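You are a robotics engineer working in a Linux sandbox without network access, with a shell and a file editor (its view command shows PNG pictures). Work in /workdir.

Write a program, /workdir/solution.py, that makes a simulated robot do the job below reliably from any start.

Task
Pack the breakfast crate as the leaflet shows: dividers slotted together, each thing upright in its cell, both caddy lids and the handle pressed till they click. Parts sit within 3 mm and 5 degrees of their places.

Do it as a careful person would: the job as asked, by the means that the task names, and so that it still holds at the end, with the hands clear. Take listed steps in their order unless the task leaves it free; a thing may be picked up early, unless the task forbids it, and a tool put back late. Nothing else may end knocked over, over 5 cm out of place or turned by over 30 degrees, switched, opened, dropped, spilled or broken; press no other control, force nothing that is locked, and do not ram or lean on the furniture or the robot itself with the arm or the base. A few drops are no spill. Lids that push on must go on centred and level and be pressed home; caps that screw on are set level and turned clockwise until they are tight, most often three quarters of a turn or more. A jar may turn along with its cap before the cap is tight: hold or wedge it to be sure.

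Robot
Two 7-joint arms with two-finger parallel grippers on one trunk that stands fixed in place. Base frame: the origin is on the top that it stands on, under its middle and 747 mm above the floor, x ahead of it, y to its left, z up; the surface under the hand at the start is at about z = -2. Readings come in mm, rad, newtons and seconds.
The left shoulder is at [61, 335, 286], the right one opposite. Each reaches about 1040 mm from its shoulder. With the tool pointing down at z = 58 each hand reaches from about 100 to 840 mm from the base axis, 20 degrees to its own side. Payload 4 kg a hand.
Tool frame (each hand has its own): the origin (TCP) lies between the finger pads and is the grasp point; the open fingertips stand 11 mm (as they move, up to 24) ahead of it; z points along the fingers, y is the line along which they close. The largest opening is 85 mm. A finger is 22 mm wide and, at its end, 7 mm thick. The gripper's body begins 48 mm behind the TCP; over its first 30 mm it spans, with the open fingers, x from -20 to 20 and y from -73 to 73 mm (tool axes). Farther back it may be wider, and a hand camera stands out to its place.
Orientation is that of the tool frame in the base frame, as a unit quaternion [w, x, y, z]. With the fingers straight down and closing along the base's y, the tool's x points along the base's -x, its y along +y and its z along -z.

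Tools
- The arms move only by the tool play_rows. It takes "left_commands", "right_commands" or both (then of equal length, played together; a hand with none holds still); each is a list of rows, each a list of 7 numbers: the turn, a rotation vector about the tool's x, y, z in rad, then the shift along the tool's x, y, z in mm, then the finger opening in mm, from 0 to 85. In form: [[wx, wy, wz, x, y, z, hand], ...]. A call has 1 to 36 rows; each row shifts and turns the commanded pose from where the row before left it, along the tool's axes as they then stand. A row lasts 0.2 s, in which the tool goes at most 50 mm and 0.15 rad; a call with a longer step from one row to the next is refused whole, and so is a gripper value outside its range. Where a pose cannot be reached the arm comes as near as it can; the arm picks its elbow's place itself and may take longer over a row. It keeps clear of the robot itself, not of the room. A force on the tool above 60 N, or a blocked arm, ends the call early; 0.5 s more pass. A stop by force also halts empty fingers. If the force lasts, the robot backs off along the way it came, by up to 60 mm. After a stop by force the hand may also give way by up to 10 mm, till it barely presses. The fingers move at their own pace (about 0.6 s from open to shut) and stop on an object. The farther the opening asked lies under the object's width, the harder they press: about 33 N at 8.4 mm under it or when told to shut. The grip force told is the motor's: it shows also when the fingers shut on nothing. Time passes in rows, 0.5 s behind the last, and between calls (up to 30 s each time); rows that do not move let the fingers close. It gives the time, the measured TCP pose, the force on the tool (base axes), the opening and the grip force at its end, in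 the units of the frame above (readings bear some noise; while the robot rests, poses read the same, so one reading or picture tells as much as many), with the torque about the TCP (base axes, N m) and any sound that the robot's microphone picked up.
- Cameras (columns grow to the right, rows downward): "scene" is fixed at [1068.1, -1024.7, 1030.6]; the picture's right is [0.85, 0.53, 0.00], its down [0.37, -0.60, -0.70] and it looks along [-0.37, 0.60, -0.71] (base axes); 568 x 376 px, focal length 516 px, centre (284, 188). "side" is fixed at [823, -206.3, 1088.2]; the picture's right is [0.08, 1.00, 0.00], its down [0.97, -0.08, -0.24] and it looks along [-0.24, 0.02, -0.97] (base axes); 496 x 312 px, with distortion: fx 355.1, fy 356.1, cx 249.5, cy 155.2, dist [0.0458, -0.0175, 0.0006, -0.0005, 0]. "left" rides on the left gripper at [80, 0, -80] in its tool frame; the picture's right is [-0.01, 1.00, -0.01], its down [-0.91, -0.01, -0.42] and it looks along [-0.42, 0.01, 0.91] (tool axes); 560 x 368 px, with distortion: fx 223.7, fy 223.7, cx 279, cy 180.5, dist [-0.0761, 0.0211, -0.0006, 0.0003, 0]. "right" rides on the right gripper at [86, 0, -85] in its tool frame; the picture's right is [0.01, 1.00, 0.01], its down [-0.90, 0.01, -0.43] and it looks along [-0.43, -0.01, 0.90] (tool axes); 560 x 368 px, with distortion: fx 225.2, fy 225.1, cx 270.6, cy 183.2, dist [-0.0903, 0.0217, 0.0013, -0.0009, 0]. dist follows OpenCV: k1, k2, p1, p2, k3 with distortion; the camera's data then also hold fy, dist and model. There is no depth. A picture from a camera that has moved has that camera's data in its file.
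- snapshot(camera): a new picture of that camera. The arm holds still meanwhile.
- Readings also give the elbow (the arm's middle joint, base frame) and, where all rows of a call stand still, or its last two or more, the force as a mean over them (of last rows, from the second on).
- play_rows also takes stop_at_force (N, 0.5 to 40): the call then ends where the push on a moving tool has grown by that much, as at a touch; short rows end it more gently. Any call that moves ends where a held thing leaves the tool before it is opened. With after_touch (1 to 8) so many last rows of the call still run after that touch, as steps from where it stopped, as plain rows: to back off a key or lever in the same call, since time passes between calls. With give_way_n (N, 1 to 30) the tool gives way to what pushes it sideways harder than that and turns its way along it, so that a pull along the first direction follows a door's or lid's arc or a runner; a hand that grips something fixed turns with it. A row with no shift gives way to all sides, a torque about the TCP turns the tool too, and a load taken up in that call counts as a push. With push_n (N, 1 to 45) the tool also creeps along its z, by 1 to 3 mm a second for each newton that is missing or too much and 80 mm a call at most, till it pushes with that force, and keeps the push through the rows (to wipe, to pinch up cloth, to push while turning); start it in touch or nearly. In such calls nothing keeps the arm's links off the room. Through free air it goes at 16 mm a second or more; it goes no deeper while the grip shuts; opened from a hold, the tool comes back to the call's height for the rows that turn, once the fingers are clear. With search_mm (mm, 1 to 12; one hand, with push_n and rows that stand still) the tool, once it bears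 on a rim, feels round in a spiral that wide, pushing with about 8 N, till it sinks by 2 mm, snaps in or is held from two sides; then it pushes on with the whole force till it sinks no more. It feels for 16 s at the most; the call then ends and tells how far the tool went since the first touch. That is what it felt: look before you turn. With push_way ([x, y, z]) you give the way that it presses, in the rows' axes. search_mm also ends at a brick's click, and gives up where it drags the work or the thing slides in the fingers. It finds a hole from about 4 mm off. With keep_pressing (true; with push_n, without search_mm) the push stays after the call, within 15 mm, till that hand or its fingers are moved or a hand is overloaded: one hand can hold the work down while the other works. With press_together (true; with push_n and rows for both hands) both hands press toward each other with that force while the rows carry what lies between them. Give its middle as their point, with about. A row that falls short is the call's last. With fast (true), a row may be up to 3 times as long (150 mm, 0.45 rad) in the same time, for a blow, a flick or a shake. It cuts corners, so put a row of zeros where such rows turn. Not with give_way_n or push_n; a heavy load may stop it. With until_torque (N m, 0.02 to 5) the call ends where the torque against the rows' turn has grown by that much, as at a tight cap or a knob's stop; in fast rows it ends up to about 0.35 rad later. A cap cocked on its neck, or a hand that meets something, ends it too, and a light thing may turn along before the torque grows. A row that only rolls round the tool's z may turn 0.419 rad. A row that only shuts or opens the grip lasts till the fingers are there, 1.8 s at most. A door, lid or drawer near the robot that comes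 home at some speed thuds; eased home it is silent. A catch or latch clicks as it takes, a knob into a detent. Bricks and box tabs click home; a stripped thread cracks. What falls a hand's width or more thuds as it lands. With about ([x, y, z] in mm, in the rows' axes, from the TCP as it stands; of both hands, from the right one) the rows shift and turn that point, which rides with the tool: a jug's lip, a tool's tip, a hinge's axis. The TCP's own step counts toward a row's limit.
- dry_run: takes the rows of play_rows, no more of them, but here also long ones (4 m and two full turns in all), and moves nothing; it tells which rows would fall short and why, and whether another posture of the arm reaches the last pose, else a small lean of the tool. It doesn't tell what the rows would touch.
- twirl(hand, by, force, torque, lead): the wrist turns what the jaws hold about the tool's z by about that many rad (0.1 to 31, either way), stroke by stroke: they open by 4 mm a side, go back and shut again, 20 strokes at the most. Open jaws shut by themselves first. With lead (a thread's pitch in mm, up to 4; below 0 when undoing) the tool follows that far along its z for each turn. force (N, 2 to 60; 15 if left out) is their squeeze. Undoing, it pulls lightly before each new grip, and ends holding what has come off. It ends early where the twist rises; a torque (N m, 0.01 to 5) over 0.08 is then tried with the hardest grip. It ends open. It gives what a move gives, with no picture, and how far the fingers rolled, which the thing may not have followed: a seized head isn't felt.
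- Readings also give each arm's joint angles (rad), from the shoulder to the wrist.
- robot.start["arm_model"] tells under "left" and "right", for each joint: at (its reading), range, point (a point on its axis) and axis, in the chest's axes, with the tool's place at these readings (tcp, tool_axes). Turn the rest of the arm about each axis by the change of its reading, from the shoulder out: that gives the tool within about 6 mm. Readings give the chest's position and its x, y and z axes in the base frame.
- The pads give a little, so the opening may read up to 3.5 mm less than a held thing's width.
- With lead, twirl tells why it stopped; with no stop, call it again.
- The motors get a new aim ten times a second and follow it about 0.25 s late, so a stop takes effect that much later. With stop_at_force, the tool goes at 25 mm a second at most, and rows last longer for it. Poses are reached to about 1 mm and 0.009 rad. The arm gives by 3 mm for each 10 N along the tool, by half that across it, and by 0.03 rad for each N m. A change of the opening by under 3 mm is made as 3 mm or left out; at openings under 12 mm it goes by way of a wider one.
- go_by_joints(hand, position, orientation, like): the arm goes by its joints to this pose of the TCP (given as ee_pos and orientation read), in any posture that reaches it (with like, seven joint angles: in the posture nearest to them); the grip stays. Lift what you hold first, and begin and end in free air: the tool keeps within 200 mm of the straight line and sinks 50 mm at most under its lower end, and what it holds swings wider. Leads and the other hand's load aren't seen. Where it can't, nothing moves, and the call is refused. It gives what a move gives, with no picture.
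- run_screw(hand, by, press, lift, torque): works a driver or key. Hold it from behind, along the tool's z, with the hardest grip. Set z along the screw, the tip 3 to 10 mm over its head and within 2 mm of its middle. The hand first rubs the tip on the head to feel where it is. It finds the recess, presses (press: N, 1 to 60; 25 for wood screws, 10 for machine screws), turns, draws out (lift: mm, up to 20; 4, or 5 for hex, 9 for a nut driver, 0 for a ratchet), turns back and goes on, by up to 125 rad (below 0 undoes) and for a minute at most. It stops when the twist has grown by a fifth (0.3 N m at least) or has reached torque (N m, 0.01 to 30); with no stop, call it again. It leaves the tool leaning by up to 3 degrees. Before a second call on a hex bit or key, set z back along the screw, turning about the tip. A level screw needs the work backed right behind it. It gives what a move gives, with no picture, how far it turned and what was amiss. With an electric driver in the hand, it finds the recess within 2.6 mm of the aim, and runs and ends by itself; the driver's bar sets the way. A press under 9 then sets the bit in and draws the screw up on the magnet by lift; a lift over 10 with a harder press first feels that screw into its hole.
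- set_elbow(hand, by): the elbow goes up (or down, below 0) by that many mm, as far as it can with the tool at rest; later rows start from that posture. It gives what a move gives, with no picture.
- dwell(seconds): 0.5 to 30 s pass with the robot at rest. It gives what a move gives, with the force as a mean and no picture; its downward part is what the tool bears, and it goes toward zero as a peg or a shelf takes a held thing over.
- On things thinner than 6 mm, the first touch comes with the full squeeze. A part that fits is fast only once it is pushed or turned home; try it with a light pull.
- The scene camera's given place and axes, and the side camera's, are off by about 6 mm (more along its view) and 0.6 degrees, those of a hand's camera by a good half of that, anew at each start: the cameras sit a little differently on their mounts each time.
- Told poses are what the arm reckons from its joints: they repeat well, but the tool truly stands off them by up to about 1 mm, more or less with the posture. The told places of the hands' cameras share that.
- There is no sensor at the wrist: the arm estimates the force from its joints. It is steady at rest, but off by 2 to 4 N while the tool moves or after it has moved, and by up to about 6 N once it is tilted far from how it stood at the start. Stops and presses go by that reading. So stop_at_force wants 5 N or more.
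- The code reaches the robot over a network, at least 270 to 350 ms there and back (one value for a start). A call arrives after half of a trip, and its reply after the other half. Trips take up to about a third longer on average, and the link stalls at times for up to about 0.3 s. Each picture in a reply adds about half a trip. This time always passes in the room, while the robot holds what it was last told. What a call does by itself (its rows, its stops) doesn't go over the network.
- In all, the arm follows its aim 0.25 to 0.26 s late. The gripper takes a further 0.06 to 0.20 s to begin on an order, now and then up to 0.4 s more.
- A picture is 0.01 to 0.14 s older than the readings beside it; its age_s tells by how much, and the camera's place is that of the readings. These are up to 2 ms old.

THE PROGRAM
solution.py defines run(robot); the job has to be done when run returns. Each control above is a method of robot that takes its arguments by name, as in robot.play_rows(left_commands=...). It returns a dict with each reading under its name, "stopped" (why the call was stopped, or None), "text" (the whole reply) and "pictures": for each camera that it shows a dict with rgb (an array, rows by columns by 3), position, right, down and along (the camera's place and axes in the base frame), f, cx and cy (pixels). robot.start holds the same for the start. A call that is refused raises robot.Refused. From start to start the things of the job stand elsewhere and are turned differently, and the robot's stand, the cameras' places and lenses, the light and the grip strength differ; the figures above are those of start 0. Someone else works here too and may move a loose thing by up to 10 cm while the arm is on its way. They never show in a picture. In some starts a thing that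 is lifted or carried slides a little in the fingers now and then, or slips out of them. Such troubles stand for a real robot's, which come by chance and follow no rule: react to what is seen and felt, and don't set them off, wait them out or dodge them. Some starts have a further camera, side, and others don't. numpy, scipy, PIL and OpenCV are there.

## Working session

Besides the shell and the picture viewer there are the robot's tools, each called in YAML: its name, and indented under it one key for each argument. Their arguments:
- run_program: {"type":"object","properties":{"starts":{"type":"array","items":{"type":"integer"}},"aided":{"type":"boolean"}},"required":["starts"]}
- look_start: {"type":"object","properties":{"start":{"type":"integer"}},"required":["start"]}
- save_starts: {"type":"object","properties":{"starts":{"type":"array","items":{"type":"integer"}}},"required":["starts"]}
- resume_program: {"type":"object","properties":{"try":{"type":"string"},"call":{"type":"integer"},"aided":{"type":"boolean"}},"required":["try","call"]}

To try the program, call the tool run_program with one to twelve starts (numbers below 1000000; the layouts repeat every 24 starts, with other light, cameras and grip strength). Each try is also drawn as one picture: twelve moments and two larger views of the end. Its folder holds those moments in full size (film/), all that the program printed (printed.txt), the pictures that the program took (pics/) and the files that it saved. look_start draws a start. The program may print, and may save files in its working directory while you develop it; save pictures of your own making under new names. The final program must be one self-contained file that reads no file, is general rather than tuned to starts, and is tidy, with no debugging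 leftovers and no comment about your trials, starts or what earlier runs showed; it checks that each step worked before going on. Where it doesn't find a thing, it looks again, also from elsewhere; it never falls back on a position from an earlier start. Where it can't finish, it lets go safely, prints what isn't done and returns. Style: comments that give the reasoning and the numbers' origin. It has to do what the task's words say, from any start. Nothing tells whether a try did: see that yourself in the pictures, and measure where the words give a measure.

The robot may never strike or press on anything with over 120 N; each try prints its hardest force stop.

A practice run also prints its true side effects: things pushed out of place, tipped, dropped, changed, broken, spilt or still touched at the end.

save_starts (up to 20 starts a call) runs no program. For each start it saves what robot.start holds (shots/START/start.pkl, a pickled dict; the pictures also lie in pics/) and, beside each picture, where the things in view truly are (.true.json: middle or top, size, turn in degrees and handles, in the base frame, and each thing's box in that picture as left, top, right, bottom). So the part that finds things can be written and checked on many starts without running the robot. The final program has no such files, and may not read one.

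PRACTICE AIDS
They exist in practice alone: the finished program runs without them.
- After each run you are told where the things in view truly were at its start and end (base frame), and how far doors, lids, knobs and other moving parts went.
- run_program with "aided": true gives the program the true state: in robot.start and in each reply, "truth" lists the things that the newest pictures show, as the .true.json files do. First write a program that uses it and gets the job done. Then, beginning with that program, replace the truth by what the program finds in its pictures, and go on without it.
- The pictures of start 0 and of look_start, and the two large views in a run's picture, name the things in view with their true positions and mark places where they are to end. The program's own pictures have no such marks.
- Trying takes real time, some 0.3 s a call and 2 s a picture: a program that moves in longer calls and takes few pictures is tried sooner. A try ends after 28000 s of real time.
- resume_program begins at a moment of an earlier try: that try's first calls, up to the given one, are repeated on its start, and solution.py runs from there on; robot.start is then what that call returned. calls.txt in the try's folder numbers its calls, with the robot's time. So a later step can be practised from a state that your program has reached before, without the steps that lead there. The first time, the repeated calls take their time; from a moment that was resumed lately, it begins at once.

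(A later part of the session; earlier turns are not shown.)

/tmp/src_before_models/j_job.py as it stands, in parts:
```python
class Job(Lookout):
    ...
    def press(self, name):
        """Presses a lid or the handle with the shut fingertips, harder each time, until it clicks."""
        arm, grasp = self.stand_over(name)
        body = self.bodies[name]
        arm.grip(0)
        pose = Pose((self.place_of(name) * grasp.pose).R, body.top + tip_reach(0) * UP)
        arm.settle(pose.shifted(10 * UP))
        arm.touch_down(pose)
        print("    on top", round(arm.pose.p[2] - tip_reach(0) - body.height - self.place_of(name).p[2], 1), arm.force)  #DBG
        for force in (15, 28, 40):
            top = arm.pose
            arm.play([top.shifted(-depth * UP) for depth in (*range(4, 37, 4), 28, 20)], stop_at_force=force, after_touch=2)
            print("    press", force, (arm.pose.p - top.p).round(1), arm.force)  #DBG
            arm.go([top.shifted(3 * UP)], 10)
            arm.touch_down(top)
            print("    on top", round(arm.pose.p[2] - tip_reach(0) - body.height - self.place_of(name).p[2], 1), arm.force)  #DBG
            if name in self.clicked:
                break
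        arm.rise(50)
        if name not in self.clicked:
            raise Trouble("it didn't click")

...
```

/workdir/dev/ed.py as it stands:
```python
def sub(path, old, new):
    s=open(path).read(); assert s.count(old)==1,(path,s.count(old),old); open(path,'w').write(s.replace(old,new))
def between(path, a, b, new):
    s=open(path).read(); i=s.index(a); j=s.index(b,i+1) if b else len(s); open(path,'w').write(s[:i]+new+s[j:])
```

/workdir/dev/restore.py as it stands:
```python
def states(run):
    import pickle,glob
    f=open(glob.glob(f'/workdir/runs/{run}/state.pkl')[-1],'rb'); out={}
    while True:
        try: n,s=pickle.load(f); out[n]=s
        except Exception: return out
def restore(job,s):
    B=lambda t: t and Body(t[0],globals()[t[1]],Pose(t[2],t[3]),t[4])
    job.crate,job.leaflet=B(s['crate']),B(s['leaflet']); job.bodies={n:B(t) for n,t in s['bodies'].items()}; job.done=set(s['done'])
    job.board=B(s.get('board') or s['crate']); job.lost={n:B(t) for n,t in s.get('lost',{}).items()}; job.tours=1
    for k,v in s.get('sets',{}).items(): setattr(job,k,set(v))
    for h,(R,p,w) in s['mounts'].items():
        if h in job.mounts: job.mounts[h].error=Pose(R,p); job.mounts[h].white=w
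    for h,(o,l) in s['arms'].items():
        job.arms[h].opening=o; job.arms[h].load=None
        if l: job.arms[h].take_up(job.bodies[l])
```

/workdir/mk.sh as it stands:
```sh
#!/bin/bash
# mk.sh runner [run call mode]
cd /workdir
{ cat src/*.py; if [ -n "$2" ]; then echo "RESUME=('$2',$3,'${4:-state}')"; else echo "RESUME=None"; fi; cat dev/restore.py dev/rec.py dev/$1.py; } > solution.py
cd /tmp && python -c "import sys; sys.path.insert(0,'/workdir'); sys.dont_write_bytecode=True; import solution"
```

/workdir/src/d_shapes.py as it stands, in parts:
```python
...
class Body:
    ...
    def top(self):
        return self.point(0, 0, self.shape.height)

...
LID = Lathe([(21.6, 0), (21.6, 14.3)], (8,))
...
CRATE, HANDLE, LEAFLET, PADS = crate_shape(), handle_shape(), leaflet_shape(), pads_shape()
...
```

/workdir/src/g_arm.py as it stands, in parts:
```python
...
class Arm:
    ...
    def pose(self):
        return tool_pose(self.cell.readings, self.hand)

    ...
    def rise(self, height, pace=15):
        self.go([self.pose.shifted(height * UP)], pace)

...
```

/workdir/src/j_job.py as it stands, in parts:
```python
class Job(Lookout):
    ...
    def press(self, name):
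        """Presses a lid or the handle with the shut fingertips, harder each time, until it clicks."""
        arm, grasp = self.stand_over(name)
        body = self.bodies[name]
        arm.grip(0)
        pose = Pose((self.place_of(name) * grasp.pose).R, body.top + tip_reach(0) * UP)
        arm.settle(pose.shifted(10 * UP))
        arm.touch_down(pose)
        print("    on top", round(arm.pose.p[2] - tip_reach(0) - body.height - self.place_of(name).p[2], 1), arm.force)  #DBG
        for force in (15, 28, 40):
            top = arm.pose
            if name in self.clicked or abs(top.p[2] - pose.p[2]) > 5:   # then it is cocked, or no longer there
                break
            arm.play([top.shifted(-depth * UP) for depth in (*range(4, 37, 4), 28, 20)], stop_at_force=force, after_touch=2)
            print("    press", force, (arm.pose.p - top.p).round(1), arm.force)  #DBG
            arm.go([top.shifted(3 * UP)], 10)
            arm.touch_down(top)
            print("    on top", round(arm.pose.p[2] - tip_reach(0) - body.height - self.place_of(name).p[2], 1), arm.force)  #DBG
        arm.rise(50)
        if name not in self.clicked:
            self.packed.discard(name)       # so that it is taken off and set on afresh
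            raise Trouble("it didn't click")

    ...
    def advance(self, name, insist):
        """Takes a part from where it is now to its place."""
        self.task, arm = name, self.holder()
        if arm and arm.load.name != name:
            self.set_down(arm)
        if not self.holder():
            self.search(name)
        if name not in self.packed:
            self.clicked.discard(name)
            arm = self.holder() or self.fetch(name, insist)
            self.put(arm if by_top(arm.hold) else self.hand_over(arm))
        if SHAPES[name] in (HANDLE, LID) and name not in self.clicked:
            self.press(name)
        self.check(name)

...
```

resume_program:
  try: "runs/035_start153"
  call: 764

```text
start 153: the program ran to its end; ended at 1557 s after 167 calls; force stops 0; side effects: none; picture: runs/036_start153/film.png
truly, at the start (base frame, mm): long divider middle [538.0, 265.0, 25.0], turned -7.0 degrees; long divider middle [542.0, 300.0, 25.0], turned -7.0 degrees; short divider middle [515.0, 142.0, 25.0], turned -4.0 degrees; short divider middle [530.0, 197.0, 25.0], turned -7.0 degrees; short divider middle [534.0, 231.0, 25.0], turned -7.0 degrees; milk bottle middle [356.0, -491.0, 15.0], turned 172.0 degrees; orange juice bottle middle [346.0, -340.0, 59.0], turned 46.0 degrees; berry juice bottle middle [325.0, -80.0, 50.0], turned 20.0 degrees; water bottle middle [622.0, -82.0, 59.0], turned -11.0 degrees; tea caddy middle [417.0, -340.0, 41.0], turned -72.0 degrees; muesli tube middle [451.0, -186.0, 48.0], turned 171.0 degrees; biscuit tube middle [612.0, -161.0, 48.0], turned -152.0 degrees; coffee caddy middle [531.0, -191.0, 41.0], turned 100.0 degrees; jam jar middle [498.0, -417.0, 35.0], turned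 61.0 degrees; salt shaker middle [600.0, -415.0, 38.0], turned 69.0 degrees; pepper shaker middle [512.0, -302.0, 38.0], turned 117.0 degrees
truly, at the end (base frame, mm): long divider middle [444.0, -17.0, 30.0], turned -97.0 degrees; long divider middle [503.0, -24.0, 30.0], turned -97.0 degrees; short divider middle [480.0, 39.0, 30.0], turned -7.0 degrees; short divider middle [466.0, -80.0, 30.0], turned -7.0 degrees; short divider middle [473.0, -20.0, 30.0], turned -7.0 degrees; milk bottle middle [403.0, -103.0, 65.0], turned -38.0 degrees; orange juice bottle middle [410.0, -43.0, 65.0], turned 0.0 degrees; berry juice bottle middle [416.0, 16.0, 65.0], turned 104.0 degrees; water bottle middle [424.0, 75.0, 65.0], turned -87.0 degrees; tea caddy middle [462.0, -110.0, 47.0], turned -117.0 degrees; muesli tube middle [469.0, -50.0, 54.0], turned 116.0 degrees; biscuit tube middle [476.0, 9.0, 54.0], turned 155.0 degrees; coffee caddy middle [482.0, 70.0, 47.0], turned 32.0 degrees; jam jar middle [523.0, -116.0, 40.0], turned 35.0 degrees; salt shaker middle [530.0, -57.0, 44.0], turned 43.0 degrees; pepper shaker middle [536.0, 2.0, 44.0], turned 96.0 degrees
undone []
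```

```bash
cd /workdir && grep -v anchor runs/036_start153/log.txt | cut -c1-60 | sed 's/\[\[.*//' | head -90
```

```text
764 {}
778     packed milk [-0.8  0.   0. ] 0.0 
778     packed orange juice [-0.5  0.8  0. ] 0.0 
778     packed berry juice [-1.  -0.1  0. ] 0.0 
778     packed water [-0.4  0.   0. ] 0.0 
778     packed muesli [-1.2  0.3  0. ] 0.0 
778     packed biscuits [-4.4  0.6  0. ] 0.0 
778     packed tea lid [-2.3 -1.9  0. ] 0.0 
778     packed coffee lid [-5.1  0.1  0. ] 0.0 
778     packed jam [ 3.8 -2.1  0. ] 0.0 
778     packed salt [1.3 0.8 0. ] 0.0 
778     packed pepper [1.8 1.3 0. ] 0.0 
778     packed honey [-4.1  5.5  0. ] 0.0 
778 biscuits 1341.4
784     packed biscuits [-4.3  0.7  0. ] 0.0 
788     grip 42.2 43.0 [-0.5  0.5  0.3] [-0.9 -0.4  0.9]
797     packed biscuits [-0.8  0.3  0. ] 0.0 
797 tea lid 1368.3
803     packed tea lid [-2.1 -1.9  0. ] 0.0 
807     grip 43.7 43.0 [0.2 0.8 0.3] [-0.9  0.2  2.7]
809       # stopped in row 2 (right hand): touch
814     packed tea lid [-0.4 -0.1  0. ] 0.0 
814 coffee lid 1389.5
822     packed coffee lid [-6.  -0.5  0. ] 0.0 
826     grip 43.7 43.0 [ 0.1 -0.6 -0.4] [-0.4 -0.8  2.7]
835     packed coffee lid [-1.   0.8  0. ] 0.0 
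835 jam 1418.8
841     packed jam [ 3.8 -2.5  0. ] 0.0 
845     grip 41.1 40.8 [0.  0.2 0.1] [-2.   0.5  2. ]
854     packed jam [0.9 0.7 0. ] 0.0 
854 pepper 1448.4
860     packed pepper [1.6 1.  0. ] 0.0 
864     grip 40.0 40.6 [ 0.3 -0.5 -0.4] [ 0.4 -1.   1.3]
873     packed pepper [ 0.3 -0.4  0. ] 0.0 
873 honey 1473.0
879     packed honey [-4.2  5.6  0. ] 0.0 
883     grip 40.3 40.8 [-0.6 -0.1 -0.7] [ 0.1 -0.3  1.5]
892     packed honey [1.3 0.1 0. ] 0.0 
908     packed milk [-0.6 -0.1  0. ] 0.0 
908     packed orange juice [-0.4  0.7  0. ] 0.0 
908     packed berry juice [-1.1  0.   0. ] 0.0 
908     packed water [-1.8  0.2  0. ] 0.0 
908     packed muesli [-1.3  0.2  0. ] 0.0 
908     packed biscuits [-0.8  0.2  0. ] 0.0 
908     packed tea lid [-0.8 -0.7  0. ] 0.0 
908     packed coffee lid [-0.8  1.5  0. ] 0.0 
908     packed jam [0.7 1.1 0. ] 0.0 
908     packed salt [1.3 0.8 0. ] 0.0 
908     packed pepper [ 0.4 -0.2  0. ] 0.0 
908     packed honey [ 1.4 -0.2  0. ] 0.0 
908 water 1519.1
914     packed water [-1.6 -0.   0. ] 0.0 
918     grip 29.2 29.0 [-0.6 -0.3 -0.5] [0.2 0.5 0.8]
925     packed water [ 0.  -0.5  0. ] 0.0 
931 CRATE [473.66133214 -20.39523432   2.41897618] -6.557172
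931 real 233.78287410736084 227.8069462776184
```

```bash
cd /workdir && ./mk.sh run1 035_start150 128 state
```

```text
(no output)
```

resume_program:
  try: "runs/035_start150"
  call: 128

```text
start 150: the program ran to its end; ended at 1267 s after 611 calls; force stops 0; side effects: none; picture: runs/037_start150/film.png
truly, at the start (base frame, mm): long divider middle [450.0, 360.0, 22.0], turned 15.0 degrees; long divider middle [441.0, 392.0, 22.0], turned 15.0 degrees; short divider middle [475.0, 261.0, 22.0], turned 15.0 degrees; short divider middle [467.0, 294.0, 22.0], turned 15.0 degrees; short divider middle [458.0, 327.0, 22.0], turned 15.0 degrees; milk bottle middle [456.0, -329.0, 47.0], turned -116.0 degrees; orange juice bottle middle [651.0, 28.0, 56.0], turned -21.0 degrees; berry juice bottle middle [613.0, -80.0, 56.0], turned 143.0 degrees; water bottle middle [381.0, -48.0, 47.0], turned -87.0 degrees; tea caddy middle [469.0, -101.0, 38.0], turned -128.0 degrees; muesli tube middle [422.0, -224.0, 37.0], turned 15.0 degrees; biscuit tube middle [507.0, -276.0, 45.0], turned 144.0 degrees; coffee caddy middle [627.0, -216.0, 38.0], turned -144.0 degrees; jam jar middle [719.0, -200.0, 32.0], turned 66.0 degrees; salt shaker middle [530.0, -171.0, 36.0], turned 173.0 degrees; pepper shaker middle [783.0, -288.0, 27.0], turned 108.0 degrees
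truly, at the end (base frame, mm): long divider middle [459.0, 67.0, 28.0], turned -75.0 degrees; long divider middle [516.0, 82.0, 28.0], turned -75.0 degrees; short divider middle [503.0, 18.0, 28.0], turned 16.0 degrees; short divider middle [472.0, 132.0, 28.0], turned 15.0 degrees; short divider middle [487.0, 74.0, 28.0], turned 16.0 degrees; milk bottle middle [455.0, -26.0, 62.0], turned -141.0 degrees; orange juice bottle middle [440.0, 31.0, 62.0], turned -75.0 degrees; berry juice bottle middle [423.0, 87.0, 62.0], turned 89.0 degrees; water bottle middle [408.0, 143.0, 62.0], turned -151.0 degrees; tea caddy middle [511.0, -10.0, 44.0], turned 172.0 degrees; muesli tube middle [495.0, 47.0, 51.0], turned -29.0 degrees; biscuit tube middle [481.0, 103.0, 51.0], turned 99.0 degrees; coffee caddy middle [464.0, 159.0, 44.0], turned 148.0 degrees; jam jar middle [567.0, 6.0, 38.0], turned -157.0 degrees; salt shaker middle [552.0, 61.0, 41.0], turned 138.0 degrees; pepper shaker middle [537.0, 119.0, 41.0], turned 103.0 degrees
undone []
```

```bash
cd /workdir && grep -v anchor runs/037_start150/log.txt | cut -c1-130 | awk '/^[0-9]+ milk [0-9]/{p=1} /^[0-9]+ handle [0-9]/{p=0} !p' | head -90
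```

```text
128 {'long divider 2': ([32.0, 328.0], 90)}
128 long divider 2 244.4
128   merit -99 {'handle': -8.7}
128   pick handle left -0.4 room 40.0 45 [  0.   0. 127.] [409. 495. 120.] [ 0.  0. -1.]
131     look [ 1.8 -0.2 -0. ] [ 0.99 97.  ] 0.91
135     grip 16.5 16.9 [ 0.5  0.1 -0.1] [-0.6  0.6  2.2]
136   set down handle [ 30. 233. 127.]
139       # stopped in row 15 (left hand): touch
139     down [ 0.3 -0.2  1.2] [ 0.2 -1.2  3.1]
142     aside -0.1
143   pick long divider 2 left -8.7 room 0.6 61 [ 76. -20.  21.] [503. 445.  23.] [-0. -0. -1.]
147     look [ 0.7 -0.   0. ] [  0.96 105.  ] 0.9
151     grip 43.2 42.8 [ 0.2 -0.2 -1.6] [-1.2 -1.1  4.1]
152   meet -8.1 [ 49. 263. 195.] [ 0.24 -0.71 -0.67] [ 0.24  0.71 -0.67] room 40.0
158     load [-0.1 -0.   0.2] -0.2 [[0.88, 38.0], [0.9, 86.0]]  0.83
163     grip 3.5 3.9 [ 0.1  0.1 -0.2] [-1.3  1.4  0.4]
172     load [0.2 0.  0.1] -0.2 [[0.93, 43.0], [0.81, 87.0]]  0.83
177     threaded [ 1.1 -1.5  2.7] [ 0.9 -0.1 -0.9]
178       # stopped in row 3 (right hand): touch
178     down [ 0.5 -0.9  0.5] [ 0.  -0.9 -0.2]
183     packed long divider 2 [-0.  -0.8  0. ] 0.0 [[0.77, 108.0], [0.61, 88.0]] 0.6
183 short divider 1 352.9
183   merit -99 {'handle': -0.5}
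183   pick handle left -0.4 room 40.0 45 [  0.   0. 127.] [457. 313. 128.] [ 0.  0. -1.]
186     look [0.5 0.1 0. ] [ 0.96 98.  ] 0.89
191     grip 16.5 16.9 [ 0.5 -0.1 -0.5] [-0.6 -2.   1.7]
192   set down handle [ 30. 421. 118.]
195       # stopped in row 15 (left hand): touch
195     down [ 0.8 -0.1  1.6] [0.9 0.7 1. ]
198     aside 0.1
199   pick short divider 3 left -0.5 room 11.3 16 [ 0.  0. 43.] [474. 261.  44.] [-0. -0. -1.]
205     look [-0.3 -0.7  0. ] [ 0.94 86.  ] 0.75
209     grip 3.5 3.9 [ 0.5 -0.5 -0.1] [ 1.6  0.9 -0.9]
216     load [ 0.6 -0.  -0.7] -0.5 [[0.68, 39.0], [0.66, 65.0]]  0.84
221     threaded [ 0.8 -1.7  2.7] [0.4 1.  0.2]
222     down [ 0.7 -1.2  0. ] [1.  1.4 6.9]
229     packed short divider 1 [-0.  -0.1  0. ] 0.0 [[0.9, 78.0], [0.65, 52.0]] 0.72
229 short divider 2 444.8
229   pick short divider 3 left -0.4 room 11.3 16 [ 0.  0. 43.] [457. 327.  44.] [-0. -0. -1.]
232     look [-0.1 -0.2 -0. ] [ 0.96 86.  ] 0.68
236     grip 3.5 3.9 [ 0.2  0.2 -0.1] [ 1.7  0.5 -0.7]
243     load [ 1.5 -0.  -0. ] 0.1 [[0.7, 40.0], [0.71, 66.0]]  0.83
248     threaded [ 0.7 -1.7  3.8] [ 2.2 -0.2  0.1]
249     down [ 0.6 -1.4 -0.2] [ 1.2 -0.5  7.6]
256     packed short divider 2 [ 0.  -0.5  1.2] 0.8 [[0.93, 78.0], [0.67, 49.0]] 0.75
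256 short divider 3 497.1
256   pick short divider 3 left -0.4 room 18.9 16 [ 0.  0. 43.] [466. 294.  44.] [-0. -0. -1.]
259     look [-0.2 -0.4 -0. ] [ 0.94 86.  ] 0.67
263     grip 3.5 3.9 [0.2 0.1 0.1] [ 0.4 -1.1  1.3]
270     load [ 1.4 -0.   1.1] 1.7 [[0.76, 40.0], [0.51, 63.0]]  0.89
275     threaded [ 0.2 -1.9  2.4] [1.7 1.8 0.7]
276     down [ 0.8 -0.8 -0.9] [1.6 0.6 4. ]
281     packed short divider 3 [-0.   0.6  0. ] 0.0 [[0.93, 77.0], [0.78, 46.0]] 0.79
701 handle 1201.2
701   pick handle left -0.4 room 40.0 45 [  0.   0. 127.] [410. 494. 120.] [ 0.01  0.   -1.  ]
704     look [1.9 0.6 0. ] [ 0.99 96.  ] 0.91
708     grip 16.5 16.9 [ 0.3 -0.2 -0.1] [ 3.1 -0.4  1.6]
715     load [-4.4 -0.  -2.3] -0.2 [[0.95, 39.0], [0.91, 111.0]]  0.84
717       # stopped in row 13 (left hand): touch
717     down [0.7 0.2 0.3] [ 0.8 -0.7  2.8]
718       # heard: snap / stopped in row 4 (left hand): touch
718     firm [ 0.4  1.2 -0.7] [ 1.  -1.1 -0.3]
723     packed handle [-0.  -0.4  0. ] 0.0 [[0.95, 112.0], [0.8, 115.0]] 0.83
737     packed milk [ 0.6 -0.3  0. ] 0.0 [[0.95, 43.0], [0.67, 14.0], [0.93, 60.0], [0.97, 56.0]] 0.88
737     packed orange juice [0.8 0.4 0. ] 0.0 [[0.81, 30.0], [0.82, 43.0], [0.96, 56.0], [0.97, 61.0]] 0.82
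737     packed berry juice [-0.7 -0.1  0. ] 0.0 [[0.83, 48.0], [0.76, 44.0], [0.95, 56.0], [0.86, 60.0]] 0.8
737     packed water [-0.1 -0.1  0. ] 0.0 [[0.82, 46.0], [0.91, 24.0], [0.91, 60.0], [0.81, 46.0]] 0.83
737     packed muesli [-0.1  0.2  0. ] 0.0 [[0.85, 61.0], [0.86, 49.0], [0.93, 60.0], [0.82, 58.0]] 0.8
737     packed biscuits [ 0.7 -0.1  0. ] 0.0 [[0.8, 45.0], [0.92, 58.0], [0.84, 60.0], [0.82, 49.0]] 0.78
737     packed tea lid [0.1 0.3 0. ] 0.0 [[0.83, 58.0], [0.81, 34.0], [0.77, 51.0], [0.86, 56.0]] 0.71
737     packed coffee lid [-0.2  0.5  0. ] 0.0 [[0.69, 37.0], [0.84, 58.0], [0.64, 50.0], [0.7, 38.0]] 0.65
737     packed jam [0.2 0.3 0. ] 0.0 [[0.94, 66.0], [0.74, 64.0], [0.68, 33.0], [0.63, 20.0]] 0.76
737     packed salt [-0.  -0.5  0. ] 0.0 [[0.87, 87.0], [0.88, 82.0], [0.88, 56.0], [0.8, 39.0]] 0.81
737     packed pepper [0.3 0.6 0. ] 0.0 [[0.77, 80.0], [0.77, 88.0], [0.74, 56.0], [0.65, 42.0]] 0.69
737     packed honey [ 0.6 -0.1  0. ] 0.0 [[0.82, 56.0], [0.95, 67.0], [0.79, 32.0], [0.83, 26.0]] 0.83
739 CRATE [486.63611392  74.27016897   0.41294703] 15.435306381563258 0.9731288322806642
739 real 1197.8368604183197 1158.1460011005402
```

```bash
cd /workdir && PYTHONPATH=dev python - <<'EOF'
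from ed import *
J='src/j_job.py'
sub(J,'''            if name in self.clicked or abs(top.p[2] - pose.p[2]) > 5:   # then it is cocked, or no longer there
''','''            if abs(top.p[2] - pose.p[2]) > 5:       # it is cocked, or no longer there
''')
sub(J,'''        arm.rise(50)
        if name not in self.clicked:''','''            if name in self.clicked:
                break
        arm.rise(50)
        if name not in self.clicked:''')
sub(J,'''        if name not in self.packed:
            self.clicked.discard(name)''','''        if fresh := name not in self.packed:
            self.clicked.discard(name)''')
sub(J,"(HANDLE, LID) and name not in self.clicked:","(HANDLE, LID) and (fresh or name not in self.clicked):")
EOF
./mk.sh run1
```

```text
(no output)
```

run_program:
  starts: [155,156,157,158,159,160,161,162,163,164,165,166]

```text
start 155: the program ran to its end; ended at 1256 s after 743 calls; force stops 0; side effects: none; picture: runs/038_start155/film.png
truly, at the start (base frame, mm): long divider middle [551.0, 271.0, 26.0], turned -4.0 degrees; long divider middle [557.0, 318.0, 26.0], turned -2.0 degrees; short divider middle [551.0, 181.0, 26.0], turned -2.0 degrees; short divider middle [553.0, 215.0, 26.0], turned -2.0 degrees; short divider middle [554.0, 250.0, 26.0], turned -2.0 degrees; milk bottle middle [380.0, -435.0, 52.0], turned 173.0 degrees; orange juice bottle middle [484.0, -264.0, 60.0], turned -76.0 degrees; berry juice bottle middle [406.0, -263.0, 60.0], turned -67.0 degrees; water bottle middle [650.0, -233.0, 60.0], turned -106.0 degrees; tea caddy middle [588.0, -193.0, 42.0], turned 55.0 degrees; muesli tube middle [658.0, -115.0, 49.0], turned 38.0 degrees; biscuit tube middle [404.0, -208.0, 49.0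], turned 178.0 degrees; coffee caddy middle [431.0, -317.0, 42.0], turned -82.0 degrees; jam jar middle [619.0, -440.0, 28.0], turned 33.0 degrees; salt shaker middle [478.0, -176.0, 40.0], turned -154.0 degrees; pepper shaker middle [671.0, -365.0, 40.0], turned -93.0 degrees
truly, at the end (base frame, mm): long divider middle [483.0, -4.0, 32.0], turned -92.0 degrees; long divider middle [542.0, -6.0, 32.0], turned -92.0 degrees; short divider middle [510.0, -65.0, 32.0], turned -2.0 degrees; short divider middle [515.0, 54.0, 32.0], turned -2.0 degrees; short divider middle [512.0, -5.0, 32.0], turned -2.0 degrees; milk bottle middle [450.0, -93.0, 66.0], turned 151.0 degrees; orange juice bottle middle [452.0, -33.0, 66.0], turned -132.0 degrees; berry juice bottle middle [454.0, 27.0, 66.0], turned -150.0 degrees; water bottle middle [457.0, 86.0, 66.0], turned -159.0 degrees; tea caddy middle [509.0, -95.0, 48.0], turned 4.0 degrees; muesli tube middle [512.0, -34.0, 55.0], turned -14.0 degrees; biscuit tube middle [513.0, 24.0, 55.0], turned 115.0 degrees; coffee caddy middle [515.0, 83.0, 48.0], turned -130.0 degrees; jam jar middle [569.0, -97.0, 42.0], turned 11.0 degrees; salt shaker middle [570.0, -38.0, 46.0], turned 153.0 degrees; pepper shaker middle [574.0, 22.0, 46.0], turned -134.0 degrees
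undone []

start 156: the program ran to its end; ended at 1447 s after 809 calls; force stops 0; side effects: none; picture: runs/038_start156/film.png
truly, at the start (base frame, mm): long divider middle [751.0, 253.0, 27.0], turned -41.0 degrees; long divider middle [767.0, 272.0, 27.0], turned -43.0 degrees; short divider middle [665.0, 155.0, 27.0], turned -43.0 degrees; short divider middle [690.0, 181.0, 27.0], turned -43.0 degrees; short divider middle [714.0, 207.0, 27.0], turned -43.0 degrees; milk bottle middle [381.0, -201.0, 63.0], turned -23.0 degrees; orange juice bottle middle [280.0, -185.0, 63.0], turned -70.0 degrees; berry juice bottle middle [389.0, 173.0, 17.0], turned 30.0 degrees; water bottle middle [179.0, -199.0, 63.0], turned 102.0 degrees; tea caddy middle [237.0, -357.0, 17.0], turned 125.0 degrees; muesli tube middle [171.0, -29.0, 17.0], turned -121.0 degrees; biscuit tube middle [422.0, -122.0, 51.0], turned 137.0 degrees; coffee caddy middle [327.0, 92.0, 17.0], turned -141.0 degrees; jam jar middle [458.0, -220.0, 37.0], turned 89.0 degrees; salt shaker middle [70.0, -154.0, 16.0], turned -130.0 degrees; pepper shaker middle [334.0, -361.0, 41.0], turned -64.0 degrees
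truly, at the end (base frame, mm): long divider middle [485.0, 61.0, 33.0], turned -132.0 degrees; long divider middle [531.0, 19.0, 33.0], turned -132.0 degrees; short divider middle [467.0, -6.0, 33.0], turned -42.0 degrees; short divider middle [508.0, 41.0, 33.0], turned -42.0 degrees; short divider middle [550.0, 87.0, 33.0], turned -42.0 degrees; milk bottle middle [400.0, 13.0, 69.0], turned 44.0 degrees; orange juice bottle middle [441.0, 58.0, 69.0], turned -3.0 degrees; berry juice bottle middle [483.0, 105.0, 69.0], turned -36.0 degrees; water bottle middle [525.0, 151.0, 69.0], turned 170.0 degrees; tea caddy middle [445.0, -29.0, 50.0], turned 72.0 degrees; muesli tube middle [488.0, 18.0, 57.0], turned 122.0 degrees; biscuit tube middle [529.0, 63.0, 57.0], turned -155.0 degrees; coffee caddy middle [570.0, 109.0, 50.0], turned 104.0 degrees; jam jar middle [492.0, -69.0, 43.0], turned 166.0 degrees; salt shaker middle [534.0, -25.0, 47.0], turned 49.0 degrees; pepper shaker middle [574.0, 22.0, 47.0], turned -142.0 degrees
undone []

start 157: the program ran to its end; ended at 1423 s after 810 calls; force stops 0; side effects: none; picture: runs/038_start157/film.png
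truly, at the start (base frame, mm): long divider middle [522.0, 328.0, 25.0], turned -6.0 degrees; long divider middle [526.0, 363.0, 25.0], turned -6.0 degrees; short divider middle [511.0, 223.0, 25.0], turned -6.0 degrees; short divider middle [515.0, 258.0, 25.0], turned -6.0 degrees; short divider middle [519.0, 293.0, 25.0], turned -6.0 degrees; milk bottle middle [213.0, -285.0, 15.0], turned -92.0 degrees; orange juice bottle middle [606.0, 11.0, 60.0], turned 110.0 degrees; berry juice bottle middle [330.0, -348.0, 60.0], turned 76.0 degrees; water bottle middle [314.0, -224.0, 60.0], turned 20.0 degrees; tea caddy middle [517.0, -359.0, 42.0], turned 47.0 degrees; muesli tube middle [393.0, -197.0, 49.0], turned 1.0 degrees; biscuit tube middle [499.0, -223.0, 49.0], turned -122.0 degrees; coffee caddy middle [273.0, -74.0, 35.0], turned 131.0 degrees; jam jar middle [586.0, -273.0, 35.0], turned 161.0 degrees; salt shaker middle [309.0, 89.0, 15.0], turned -95.0 degrees; pepper shaker middle [577.0, -366.0, 39.0], turned 60.0 degrees
truly, at the end (base frame, mm): long divider middle [428.0, 41.0, 31.0], turned -97.0 degrees; long divider middle [488.0, 34.0, 31.0], turned -97.0 degrees; short divider middle [451.0, -23.0, 31.0], turned -7.0 degrees; short divider middle [465.0, 98.0, 31.0], turned -7.0 degrees; short divider middle [457.0, 37.0, 31.0], turned -7.0 degrees; milk bottle middle [387.0, -47.0, 66.0], turned 57.0 degrees; orange juice bottle middle [394.0, 13.0, 66.0], turned 176.0 degrees; berry juice bottle middle [401.0, 75.0, 66.0], turned 30.0 degrees; water bottle middle [408.0, 134.0, 66.0], turned -58.0 degrees; tea caddy middle [446.0, -53.0, 47.0], turned -2.0 degrees; muesli tube middle [453.0, 8.0, 55.0], turned -76.0 degrees; biscuit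 tube middle [461.0, 68.0, 55.0], turned 170.0 degrees; coffee caddy middle [470.0, 127.0, 47.0], turned -165.0 degrees; jam jar middle [507.0, -60.0, 41.0], turned 115.0 degrees; salt shaker middle [515.0, -1.0, 45.0], turned 129.0 degrees; pepper shaker middle [523.0, 60.0, 45.0], turned 13.0 degrees
undone []

start 158: the program ran to its end; ended at 1345 s after 775 calls; force stops 0; side effects: none; picture: runs/038_start158/film.png
truly, at the start (base frame, mm): long divider middle [520.0, 310.0, 26.0], turned 7.0 degrees; long divider middle [508.0, 358.0, 26.0], turned 7.0 degrees; short divider middle [525.0, 223.0, 26.0], turned 7.0 degrees; short divider middle [521.0, 256.0, 26.0], turned 7.0 degrees; short divider middle [523.0, 280.0, 26.0], turned 9.0 degrees; milk bottle middle [454.0, -235.0, 60.0], turned -61.0 degrees; orange juice bottle middle [663.0, -304.0, 60.0], turned 167.0 degrees; berry juice bottle middle [562.0, -148.0, 60.0], turned -90.0 degrees; water bottle middle [371.0, -354.0, 17.0], turned 99.0 degrees; tea caddy middle [633.0, -383.0, 34.0], turned 65.0 degrees; muesli tube middle [403.0, -147.0, 41.0], turned -173.0 degrees; biscuit tube middle [717.0, -374.0, 41.0], turned -38.0 degrees; coffee caddy middle [391.0, -64.0, 34.0], turned 105.0 degrees; jam jar middle [611.0, -203.0, 36.0], turned -137.0 degrees; salt shaker middle [446.0, -147.0, 40.0], turned 118.0 degrees; pepper shaker middle [550.0, -291.0, 40.0], turned -79.0 degrees
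truly, at the end (base frame, mm): long divider middle [487.0, 29.0, 32.0], turned -83.0 degrees; long divider middle [545.0, 37.0, 32.0], turned -82.0 degrees; short divider middle [523.0, -25.0, 32.0], turned 7.0 degrees; short divider middle [508.0, 91.0, 32.0], turned 7.0 degrees; short divider middle [516.0, 33.0, 32.0], turned 7.0 degrees; milk bottle middle [469.0, -62.0, 66.0], turned -103.0 degrees; orange juice bottle middle [461.0, -5.0, 66.0], turned 134.0 degrees; berry juice bottle middle [454.0, 55.0, 66.0], turned -132.0 degrees; water bottle middle [446.0, 113.0, 66.0], turned 77.0 degrees; tea caddy middle [528.0, -55.0, 48.0], turned 34.0 degrees; muesli tube middle [519.0, 4.0, 55.0], turned 132.0 degrees; biscuit tube middle [512.0, 62.0, 55.0], turned -66.0 degrees; coffee caddy middle [504.0, 119.0, 48.0], turned 20.0 degrees; jam jar middle [586.0, -47.0, 42.0], turned -180.0 degrees; salt shaker middle [578.0, 11.0, 46.0], turned 66.0 degrees; pepper shaker middle [570.0, 68.0, 46.0], turned -111.0 degrees
undone []

start 159: the program ran to its end; ended at 1249 s after 716 calls; force stops 0; side effects: none; picture: runs/038_start159/film.png
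truly, at the start (base frame, mm): long divider middle [695.0, 288.0, 23.0], turned -34.0 degrees; long divider middle [715.0, 318.0, 23.0], turned -34.0 degrees; short divider middle [635.0, 200.0, 23.0], turned -34.0 degrees; short divider middle [655.0, 229.0, 23.0], turned -34.0 degrees; short divider middle [687.0, 266.0, 23.0], turned -32.0 degrees; milk bottle middle [92.0, -150.0, 13.0], turned -127.0 degrees; orange juice bottle middle [273.0, -226.0, 59.0], turned -19.0 degrees; berry juice bottle middle [253.0, 44.0, 40.0], turned -106.0 degrees; water bottle middle [351.0, -162.0, 59.0], turned -78.0 degrees; tea caddy middle [406.0, -317.0, 40.0], turned -93.0 degrees; muesli tube middle [282.0, -170.0, 47.0], turned 63.0 degrees; biscuit tube middle [292.0, -87.0, 47.0], turned 173.0 degrees; coffee caddy middle [433.0, -123.0, 40.0], turned -86.0 degrees; jam jar middle [312.0, -289.0, 34.0], turned 142.0 degrees; salt shaker middle [385.0, -213.0, 37.0], turned 177.0 degrees; pepper shaker middle [477.0, -231.0, 37.0], turned 107.0 degrees
truly, at the end (base frame, mm): long divider middle [475.0, 73.0, 29.0], turned -123.0 degrees; long divider middle [527.0, 39.0, 29.0], turned 57.0 degrees; short divider middle [467.0, 4.0, 29.0], turned -34.0 degrees; short divider middle [501.0, 56.0, 29.0], turned -34.0 degrees; short divider middle [535.0, 108.0, 29.0], turned -33.0 degrees; milk bottle middle [398.0, 12.0, 65.0], turned 63.0 degrees; orange juice bottle middle [434.0, 63.0, 65.0], turned 38.0 degrees; berry juice bottle middle [466.0, 114.0, 65.0], turned -52.0 degrees; water bottle middle [499.0, 167.0, 65.0], turned -12.0 degrees; tea caddy middle [450.0, -23.0, 46.0], turned 9.0 degrees; muesli tube middle [485.0, 29.0, 53.0], turned 140.0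 degrees; biscuit tube middle [517.0, 81.0, 53.0], turned -133.0 degrees; coffee caddy middle [552.0, 133.0, 46.0], turned -28.0 degrees; jam jar middle [502.0, -55.0, 40.0], turned 49.0 degrees; salt shaker middle [535.0, -4.0, 43.0], turned -86.0 degrees; pepper shaker middle [570.0, 47.0, 43.0], turned -156.0 degrees
undone []

start 160: the program ran to its end; ended at 1409 s after 816 calls; force stops 0; side effects: none; picture: runs/038_start160/film.png
truly, at the start (base frame, mm): long divider middle [503.0, 335.0, 30.0], turned 1.0 degrees; long divider middle [495.0, 354.0, 30.0], turned 1.0 degrees; short divider middle [506.0, 230.0, 30.0], turned 1.0 degrees; short divider middle [505.0, 265.0, 30.0], turned 1.0 degrees; short divider middle [504.0, 300.0, 30.0], turned 1.0 degrees; milk bottle middle [282.0, -333.0, 20.0], turned -93.0 degrees; orange juice bottle middle [559.0, -459.0, 20.0], turned 0.0 degrees; berry juice bottle middle [390.0, -139.0, 65.0], turned 46.0 degrees; water bottle middle [435.0, -229.0, 65.0], turned 64.0 degrees; tea caddy middle [627.0, -360.0, 47.0], turned 119.0 degrees; muesli tube middle [284.0, -226.0, 20.0], turned -84.0 degrees; biscuit tube middle [508.0, -447.0, 21.0], turned 176.0 degrees; coffee caddy middle [468.0, -172.0, 47.0], turned 144.0 degrees; jam jar middle [575.0, -223.0, 40.0], turned 60.0 degrees; salt shaker middle [443.0, -334.0, 44.0], turned 156.0 degrees; pepper shaker middle [626.0, -104.0, 44.0], turned 176.0 degrees
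truly, at the end (base frame, mm): long divider middle [506.0, 39.0, 36.0], turned -90.0 degrees; long divider middle [445.0, 38.0, 36.0], turned -90.0 degrees; short divider middle [475.0, 99.0, 36.0], turned 0.0 degrees; short divider middle [476.0, 38.0, 36.0], turned 1.0 degrees; short divider middle [477.0, -23.0, 36.0], turned 0.0 degrees; milk bottle middle [417.0, -54.0, 71.0], turned 164.0 degrees; orange juice bottle middle [416.0, 7.0, 71.0], turned -38.0 degrees; berry juice bottle middle [415.0, 69.0, 71.0], turned -25.0 degrees; water bottle middle [413.0, 129.0, 71.0], turned 15.0 degrees; tea caddy middle [476.0, -52.0, 53.0], turned 18.0 degrees; muesli tube middle [477.0, 7.0, 60.0], turned 134.0 degrees; biscuit tube middle [474.0, 69.0, 60.0], turned 7.0 degrees; coffee caddy middle [475.0, 129.0, 53.0], turned 87.0 degrees; jam jar middle [538.0, -51.0, 46.0], turned 11.0 degrees; salt shaker middle [537.0, 8.0, 50.0], turned 126.0 degrees; pepper shaker middle [537.0, 69.0, 50.0], turned 127.0 degrees
undone []

start 161: the program ran to its end; ended at 1359 s after 771 calls; force stops 0; side effects: none; picture: runs/038_start161/film.png
truly, at the start (base frame, mm): long divider middle [501.0, 370.0, 27.0], turned 11.0 degrees; long divider middle [487.0, 414.0, 27.0], turned 12.0 degrees; short divider middle [520.0, 270.0, 27.0], turned 11.0 degrees; short divider middle [513.0, 304.0, 27.0], turned 11.0 degrees; short divider middle [507.0, 337.0, 27.0], turned 11.0 degrees; milk bottle middle [544.0, -405.0, 18.0], turned 9.0 degrees; orange juice bottle middle [667.0, -332.0, 53.0], turned 51.0 degrees; berry juice bottle middle [414.0, -108.0, 53.0], turned 98.0 degrees; water bottle middle [536.0, -91.0, 61.0], turned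 -109.0 degrees; tea caddy middle [549.0, -227.0, 43.0], turned 80.0 degrees; muesli tube middle [479.0, -259.0, 50.0], turned 112.0 degrees; biscuit tube middle [645.0, -216.0, 50.0], turned -51.0 degrees; coffee caddy middle [708.0, -58.0, 43.0], turned -72.0 degrees; jam jar middle [721.0, -143.0, 37.0], turned -39.0 degrees; salt shaker middle [578.0, -177.0, 41.0], turned 20.0 degrees; pepper shaker middle [614.0, -78.0, 41.0], turned -24.0 degrees
truly, at the end (base frame, mm): long divider middle [493.0, 78.0, 33.0], turned -80.0 degrees; long divider middle [551.0, 88.0, 33.0], turned -80.0 degrees; short divider middle [522.0, 83.0, 33.0], turned 10.0 degrees; short divider middle [512.0, 142.0, 33.0], turned 10.0 degrees; short divider middle [532.0, 25.0, 33.0], turned 10.0 degrees; milk bottle middle [481.0, -13.0, 67.0], turned 96.0 degrees; orange juice bottle middle [470.0, 44.0, 67.0], turned 135.0 degrees; berry juice bottle middle [460.0, 103.0, 67.0], turned 42.0 degrees; water bottle middle [449.0, 161.0, 67.0], turned -169.0 degrees; tea caddy middle [538.0, -4.0, 49.0], turned 40.0 degrees; muesli tube middle [528.0, 54.0, 56.0], turned 65.0 degrees; biscuit tube middle [517.0, 113.0, 56.0], turned -90.0 degrees; coffee caddy middle [507.0, 169.0, 49.0], turned -121.0 degrees; jam jar middle [596.0, 7.0, 43.0], turned -69.0 degrees; salt shaker middle [586.0, 65.0, 47.0], turned -20.0 degrees; pepper shaker middle [576.0, 121.0, 47.0], turned -43.0 degrees
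undone []

start 162: the program ran to its end; ended at 1287 s after 759 calls; force stops 0; side effects: none; picture: runs/038_start162/film.png
truly, at the start (base frame, mm): long divider middle [548.0, 288.0, 26.0], turned 1.0 degrees; long divider middle [547.0, 323.0, 26.0], turned 1.0 degrees; short divider middle [555.0, 161.0, 26.0], turned 6.0 degrees; short divider middle [549.0, 219.0, 26.0], turned 1.0 degrees; short divider middle [543.0, 269.0, 26.0], turned 0.0 degrees; milk bottle middle [314.0, -277.0, 16.0], turned -89.0 degrees; orange juice bottle middle [680.0, -395.0, 61.0], turned -57.0 degrees; berry juice bottle middle [440.0, -188.0, 61.0], turned 131.0 degrees; water bottle middle [512.0, -355.0, 61.0], turned 27.0 degrees; tea caddy middle [520.0, -222.0, 42.0], turned -85.0 degrees; muesli tube middle [322.0, -181.0, 16.0], turned -84.0 degrees; biscuit tube middle [679.0, -209.0, 50.0], turned -97.0 degrees; coffee caddy middle [451.0, -269.0, 42.0], turned 168.0 degrees; jam jar middle [569.0, -309.0, 36.0], turned -136.0 degrees; salt shaker middle [663.0, -127.0, 40.0], turned -84.0 degrees; pepper shaker middle [604.0, -399.0, 40.0], turned -108.0 degrees
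truly, at the end (base frame, mm): long divider middle [551.0, -3.0, 32.0], turned -88.0 degrees; long divider middle [491.0, -6.0, 32.0], turned -88.0 degrees; short divider middle [518.0, 55.0, 32.0], turned 2.0 degrees; short divider middle [521.0, -4.0, 32.0], turned 2.0 degrees; short divider middle [523.0, -65.0, 32.0], turned 2.0 degrees; milk bottle middle [465.0, -97.0, 67.0], turned 76.0 degrees; orange juice bottle middle [461.0, -36.0, 67.0], turned -94.0 degrees; berry juice bottle middle [460.0, 24.0, 67.0], turned 84.0 degrees; water bottle middle [458.0, 83.0, 67.0], turned -11.0 degrees; tea caddy middle [524.0, -95.0, 48.0], turned -131.0 degrees; muesli tube middle [522.0, -34.0, 56.0], turned 150.0 degrees; biscuit tube middle [520.0, 25.0, 56.0], turned -151.0 degrees; coffee caddy middle [517.0, 86.0, 48.0], turned 108.0 degrees; jam jar middle [585.0, -93.0, 42.0], turned -177.0 degrees; salt shaker middle [582.0, -33.0, 46.0], turned -131.0 degrees; pepper shaker middle [580.0, 29.0, 46.0], turned -137.0 degrees
undone []

start 163: the program ran to its end; ended at 1372 s after 797 calls; force stops 0; side effects: none; picture: runs/038_start163/film.png
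truly, at the start (base frame, mm): long divider middle [564.0, 358.0, 23.0], turned -6.0 degrees; long divider middle [568.0, 392.0, 23.0], turned -6.0 degrees; short divider middle [554.0, 255.0, 23.0], turned -6.0 degrees; short divider middle [557.0, 274.0, 23.0], turned -5.0 degrees; short divider middle [561.0, 323.0, 23.0], turned -6.0 degrees; milk bottle middle [452.0, -361.0, 49.0], turned -93.0 degrees; orange juice bottle middle [485.0, -127.0, 58.0], turned -67.0 degrees; berry juice bottle middle [324.0, -32.0, 29.0], turned -101.0 degrees; water bottle middle [529.0, -237.0, 58.0], turned -97.0 degrees; tea caddy middle [581.0, -384.0, 13.0], turned -1.0 degrees; muesli tube middle [273.0, -186.0, 14.0], turned -95.0 degrees; biscuit tube middle [446.0, -180.0, 47.0], turned -77.0 degrees; coffee caddy middle [636.0, -31.0, 39.0], turned 124.0 degrees; jam jar middle [479.0, -279.0, 33.0], turned -14.0 degrees; salt shaker middle [649.0, -214.0, 37.0], turned -96.0 degrees; pepper shaker middle [593.0, -123.0, 37.0], turned -65.0 degrees
truly, at the end (base frame, mm): long divider middle [471.0, 72.0, 29.0], turned -96.0 degrees; long divider middle [531.0, 66.0, 29.0], turned -96.0 degrees; short divider middle [507.0, 129.0, 29.0], turned -6.0 degrees; short divider middle [501.0, 70.0, 29.0], turned -6.0 degrees; short divider middle [495.0, 10.0, 29.0], turned -6.0 degrees; milk bottle middle [432.0, -13.0, 63.0], turned -139.0 degrees; orange juice bottle middle [439.0, 46.0, 63.0], turned -143.0 degrees; berry juice bottle middle [444.0, 105.0, 63.0], turned -60.0 degrees; water bottle middle [452.0, 164.0, 63.0], turned 16.0 degrees; tea caddy middle [492.0, -20.0, 45.0], turned -1.0 degrees; muesli tube middle [499.0, 40.0, 52.0], turned -9.0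 degrees; biscuit tube middle [504.0, 98.0, 52.0], turned -143.0 degrees; coffee caddy middle [511.0, 158.0, 45.0], turned -150.0 degrees; jam jar middle [551.0, -25.0, 39.0], turned -74.0 degrees; salt shaker middle [557.0, 33.0, 43.0], turned -150.0 degrees; pepper shaker middle [564.0, 91.0, 43.0], turned -121.0 degrees
undone []

start 164: the program ran to its end; ended at 1227 s after 730 calls; force stops 0; side effects: none; picture: runs/038_start164/film.png
truly, at the start (base frame, mm): long divider middle [516.0, 313.0, 30.0], turned 9.0 degrees; long divider middle [512.0, 370.0, 30.0], turned 10.0 degrees; short divider middle [525.0, 198.0, 30.0], turned 7.0 degrees; short divider middle [527.0, 252.0, 30.0], turned 9.0 degrees; short divider middle [522.0, 288.0, 31.0], turned 9.0 degrees; milk bottle middle [617.0, -178.0, 66.0], turned 160.0 degrees; orange juice bottle middle [647.0, -337.0, 66.0], turned 160.0 degrees; berry juice bottle middle [491.0, -161.0, 66.0], turned 60.0 degrees; water bottle middle [513.0, -334.0, 66.0], turned -12.0 degrees; tea caddy middle [728.0, -268.0, 47.0], turned -38.0 degrees; muesli tube middle [473.0, -248.0, 55.0], turned -86.0 degrees; biscuit tube middle [561.0, -151.0, 55.0], turned -104.0 degrees; coffee caddy middle [579.0, -340.0, 47.0], turned -83.0 degrees; jam jar middle [737.0, -185.0, 41.0], turned 50.0 degrees; salt shaker middle [473.0, -392.0, 45.0], turned -28.0 degrees; pepper shaker middle [760.0, -439.0, 19.0], turned -174.0 degrees
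truly, at the end (base frame, mm): long divider middle [498.0, 11.0, 36.0], turned -81.0 degrees; long divider middle [559.0, 21.0, 36.0], turned -81.0 degrees; short divider middle [528.0, 16.0, 36.0], turned 9.0 degrees; short divider middle [518.0, 78.0, 36.0], turned 9.0 degrees; short divider middle [538.0, -46.0, 36.0], turned 9.0 degrees; milk bottle middle [482.0, -86.0, 72.0], turned 119.0 degrees; orange juice bottle middle [472.0, -24.0, 72.0], turned 129.0 degrees; berry juice bottle middle [462.0, 37.0, 72.0], turned 19.0 degrees; water bottle middle [453.0, 98.0, 72.0], turned -43.0 degrees; tea caddy middle [543.0, -75.0, 53.0], turned -39.0 degrees; muesli tube middle [533.0, -15.0, 61.0], turned -127.0 degrees; biscuit tube middle [523.0, 46.0, 61.0], turned -156.0 degrees; coffee caddy middle [515.0, 108.0, 53.0], turned -123.0 degrees; jam jar middle [604.0, -67.0, 47.0], turned 169.0 degrees; salt shaker middle [595.0, -5.0, 51.0], turned -39.0 degrees; pepper shaker middle [586.0, 56.0, 51.0], turned -36.0 degrees
undone []

start 165: the program ran to its end; ended at 1397 s after 764 calls; force stops 0; side effects: none; picture: runs/038_start165/film.png
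truly, at the start (base frame, mm): long divider middle [688.0, 280.0, 23.0], turned -33.0 degrees; long divider middle [706.0, 309.0, 23.0], turned -33.0 degrees; short divider middle [619.0, 181.0, 23.0], turned -27.0 degrees; short divider middle [650.0, 221.0, 23.0], turned -33.0 degrees; short divider middle [669.0, 250.0, 23.0], turned -33.0 degrees; milk bottle middle [149.0, -122.0, 13.0], turned 57.0 degrees; orange juice bottle middle [444.0, -238.0, 58.0], turned 22.0 degrees; berry juice bottle middle [346.0, -156.0, 58.0], turned -167.0 degrees; water bottle middle [173.0, -258.0, 49.0], turned 45.0 degrees; tea caddy middle [270.0, -103.0, 39.0], turned -80.0 degrees; muesli tube middle [424.0, -291.0, 47.0], turned 32.0 degrees; biscuit tube middle [457.0, -341.0, 47.0], turned -32.0 degrees; coffee caddy middle [254.0, -253.0, 39.0], turned -127.0 degrees; jam jar middle [334.0, -400.0, 13.0], turned -32.0 degrees; salt shaker middle [321.0, -55.0, 37.0], turned 50.0 degrees; pepper shaker middle [390.0, -98.0, 37.0], turned -117.0 degrees
truly, at the end (base frame, mm): long divider middle [476.0, 66.0, 29.0], turned -123.0 degrees; long divider middle [527.0, 33.0, 29.0], turned 57.0 degrees; short divider middle [469.0, -2.0, 29.0], turned -33.0 degrees; short divider middle [501.0, 49.0, 29.0], turned -33.0 degrees; short divider middle [535.0, 100.0, 29.0], turned -33.0 degrees; milk bottle middle [402.0, 5.0, 63.0], turned 154.0 degrees; orange juice bottle middle [435.0, 56.0, 63.0], turned 109.0 degrees; berry juice bottle middle [467.0, 106.0, 63.0], turned -90.0 degrees; water bottle middle [500.0, 156.0, 63.0], turned 51.0 degrees; tea caddy middle [454.0, -27.0, 45.0], turned -14.0 degrees; muesli tube middle [485.0, 24.0, 52.0], turned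 -21.0 degrees; biscuit tube middle [518.0, 75.0, 52.0], turned 75.0 degrees; coffee caddy middle [549.0, 124.0, 45.0], turned -40.0 degrees; jam jar middle [504.0, -60.0, 39.0], turned 6.0 degrees; salt shaker middle [535.0, -9.0, 43.0], turned 117.0 degrees; pepper shaker middle [569.0, 42.0, 43.0], turned 140.0 degrees
undone []

start 166: the program ran to its end; ended at 1319 s after 776 calls; force stops 0; side effects: none; picture: runs/038_start166/film.png
truly, at the start (base frame, mm): long divider middle [575.0, 322.0, 28.0], turned 2.0 degrees; long divider middle [574.0, 357.0, 28.0], turned 2.0 degrees; short divider middle [578.0, 214.0, 28.0], turned 2.0 degrees; short divider middle [577.0, 250.0, 28.0], turned 2.0 degrees; short divider middle [576.0, 286.0, 28.0], turned 2.0 degrees; milk bottle middle [471.0, -272.0, 64.0], turned 47.0 degrees; orange juice bottle middle [463.0, -163.0, 64.0], turned 2.0 degrees; berry juice bottle middle [633.0, -168.0, 64.0], turned -84.0 degrees; water bottle middle [558.0, -367.0, 64.0], turned -57.0 degrees; tea caddy middle [608.0, -301.0, 45.0], turned 173.0 degrees; muesli tube middle [354.0, -389.0, 18.0], turned 96.0 degrees; biscuit tube middle [628.0, -469.0, 18.0], turned 180.0 degrees; coffee caddy middle [537.0, -171.0, 45.0], turned 145.0 degrees; jam jar middle [739.0, -199.0, 39.0], turned -154.0 degrees; salt shaker middle [370.0, -233.0, 17.0], turned 88.0 degrees; pepper shaker middle [714.0, -106.0, 43.0], turned 21.0 degrees
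truly, at the end (base frame, mm): long divider middle [579.0, 21.0, 34.0], turned -88.0 degrees; long divider middle [518.0, 18.0, 34.0], turned -88.0 degrees; short divider middle [546.0, 82.0, 34.0], turned 2.0 degrees; short divider middle [551.0, -42.0, 34.0], turned 2.0 degrees; short divider middle [548.0, 19.0, 34.0], turned 2.0 degrees; milk bottle middle [491.0, -75.0, 70.0], turned 0.0 degrees; orange juice bottle middle [489.0, -13.0, 70.0], turned -65.0 degrees; berry juice bottle middle [486.0, 48.0, 70.0], turned -131.0 degrees; water bottle middle [483.0, 110.0, 70.0], turned -95.0 degrees; tea caddy middle [552.0, -74.0, 51.0], turned 135.0 degrees; muesli tube middle [550.0, -12.0, 59.0], turned -149.0 degrees; biscuit tube middle [547.0, 51.0, 59.0], turned 31.0 degrees; coffee caddy middle [545.0, 112.0, 51.0], turned 93.0 degrees; jam jar middle [614.0, -70.0, 45.0], turned -32.0 degrees; salt shaker middle [612.0, -10.0, 49.0], turned 66.0 degrees; pepper shaker middle [609.0, 53.0, 49.0], turned -7.0 degrees
undone []
```

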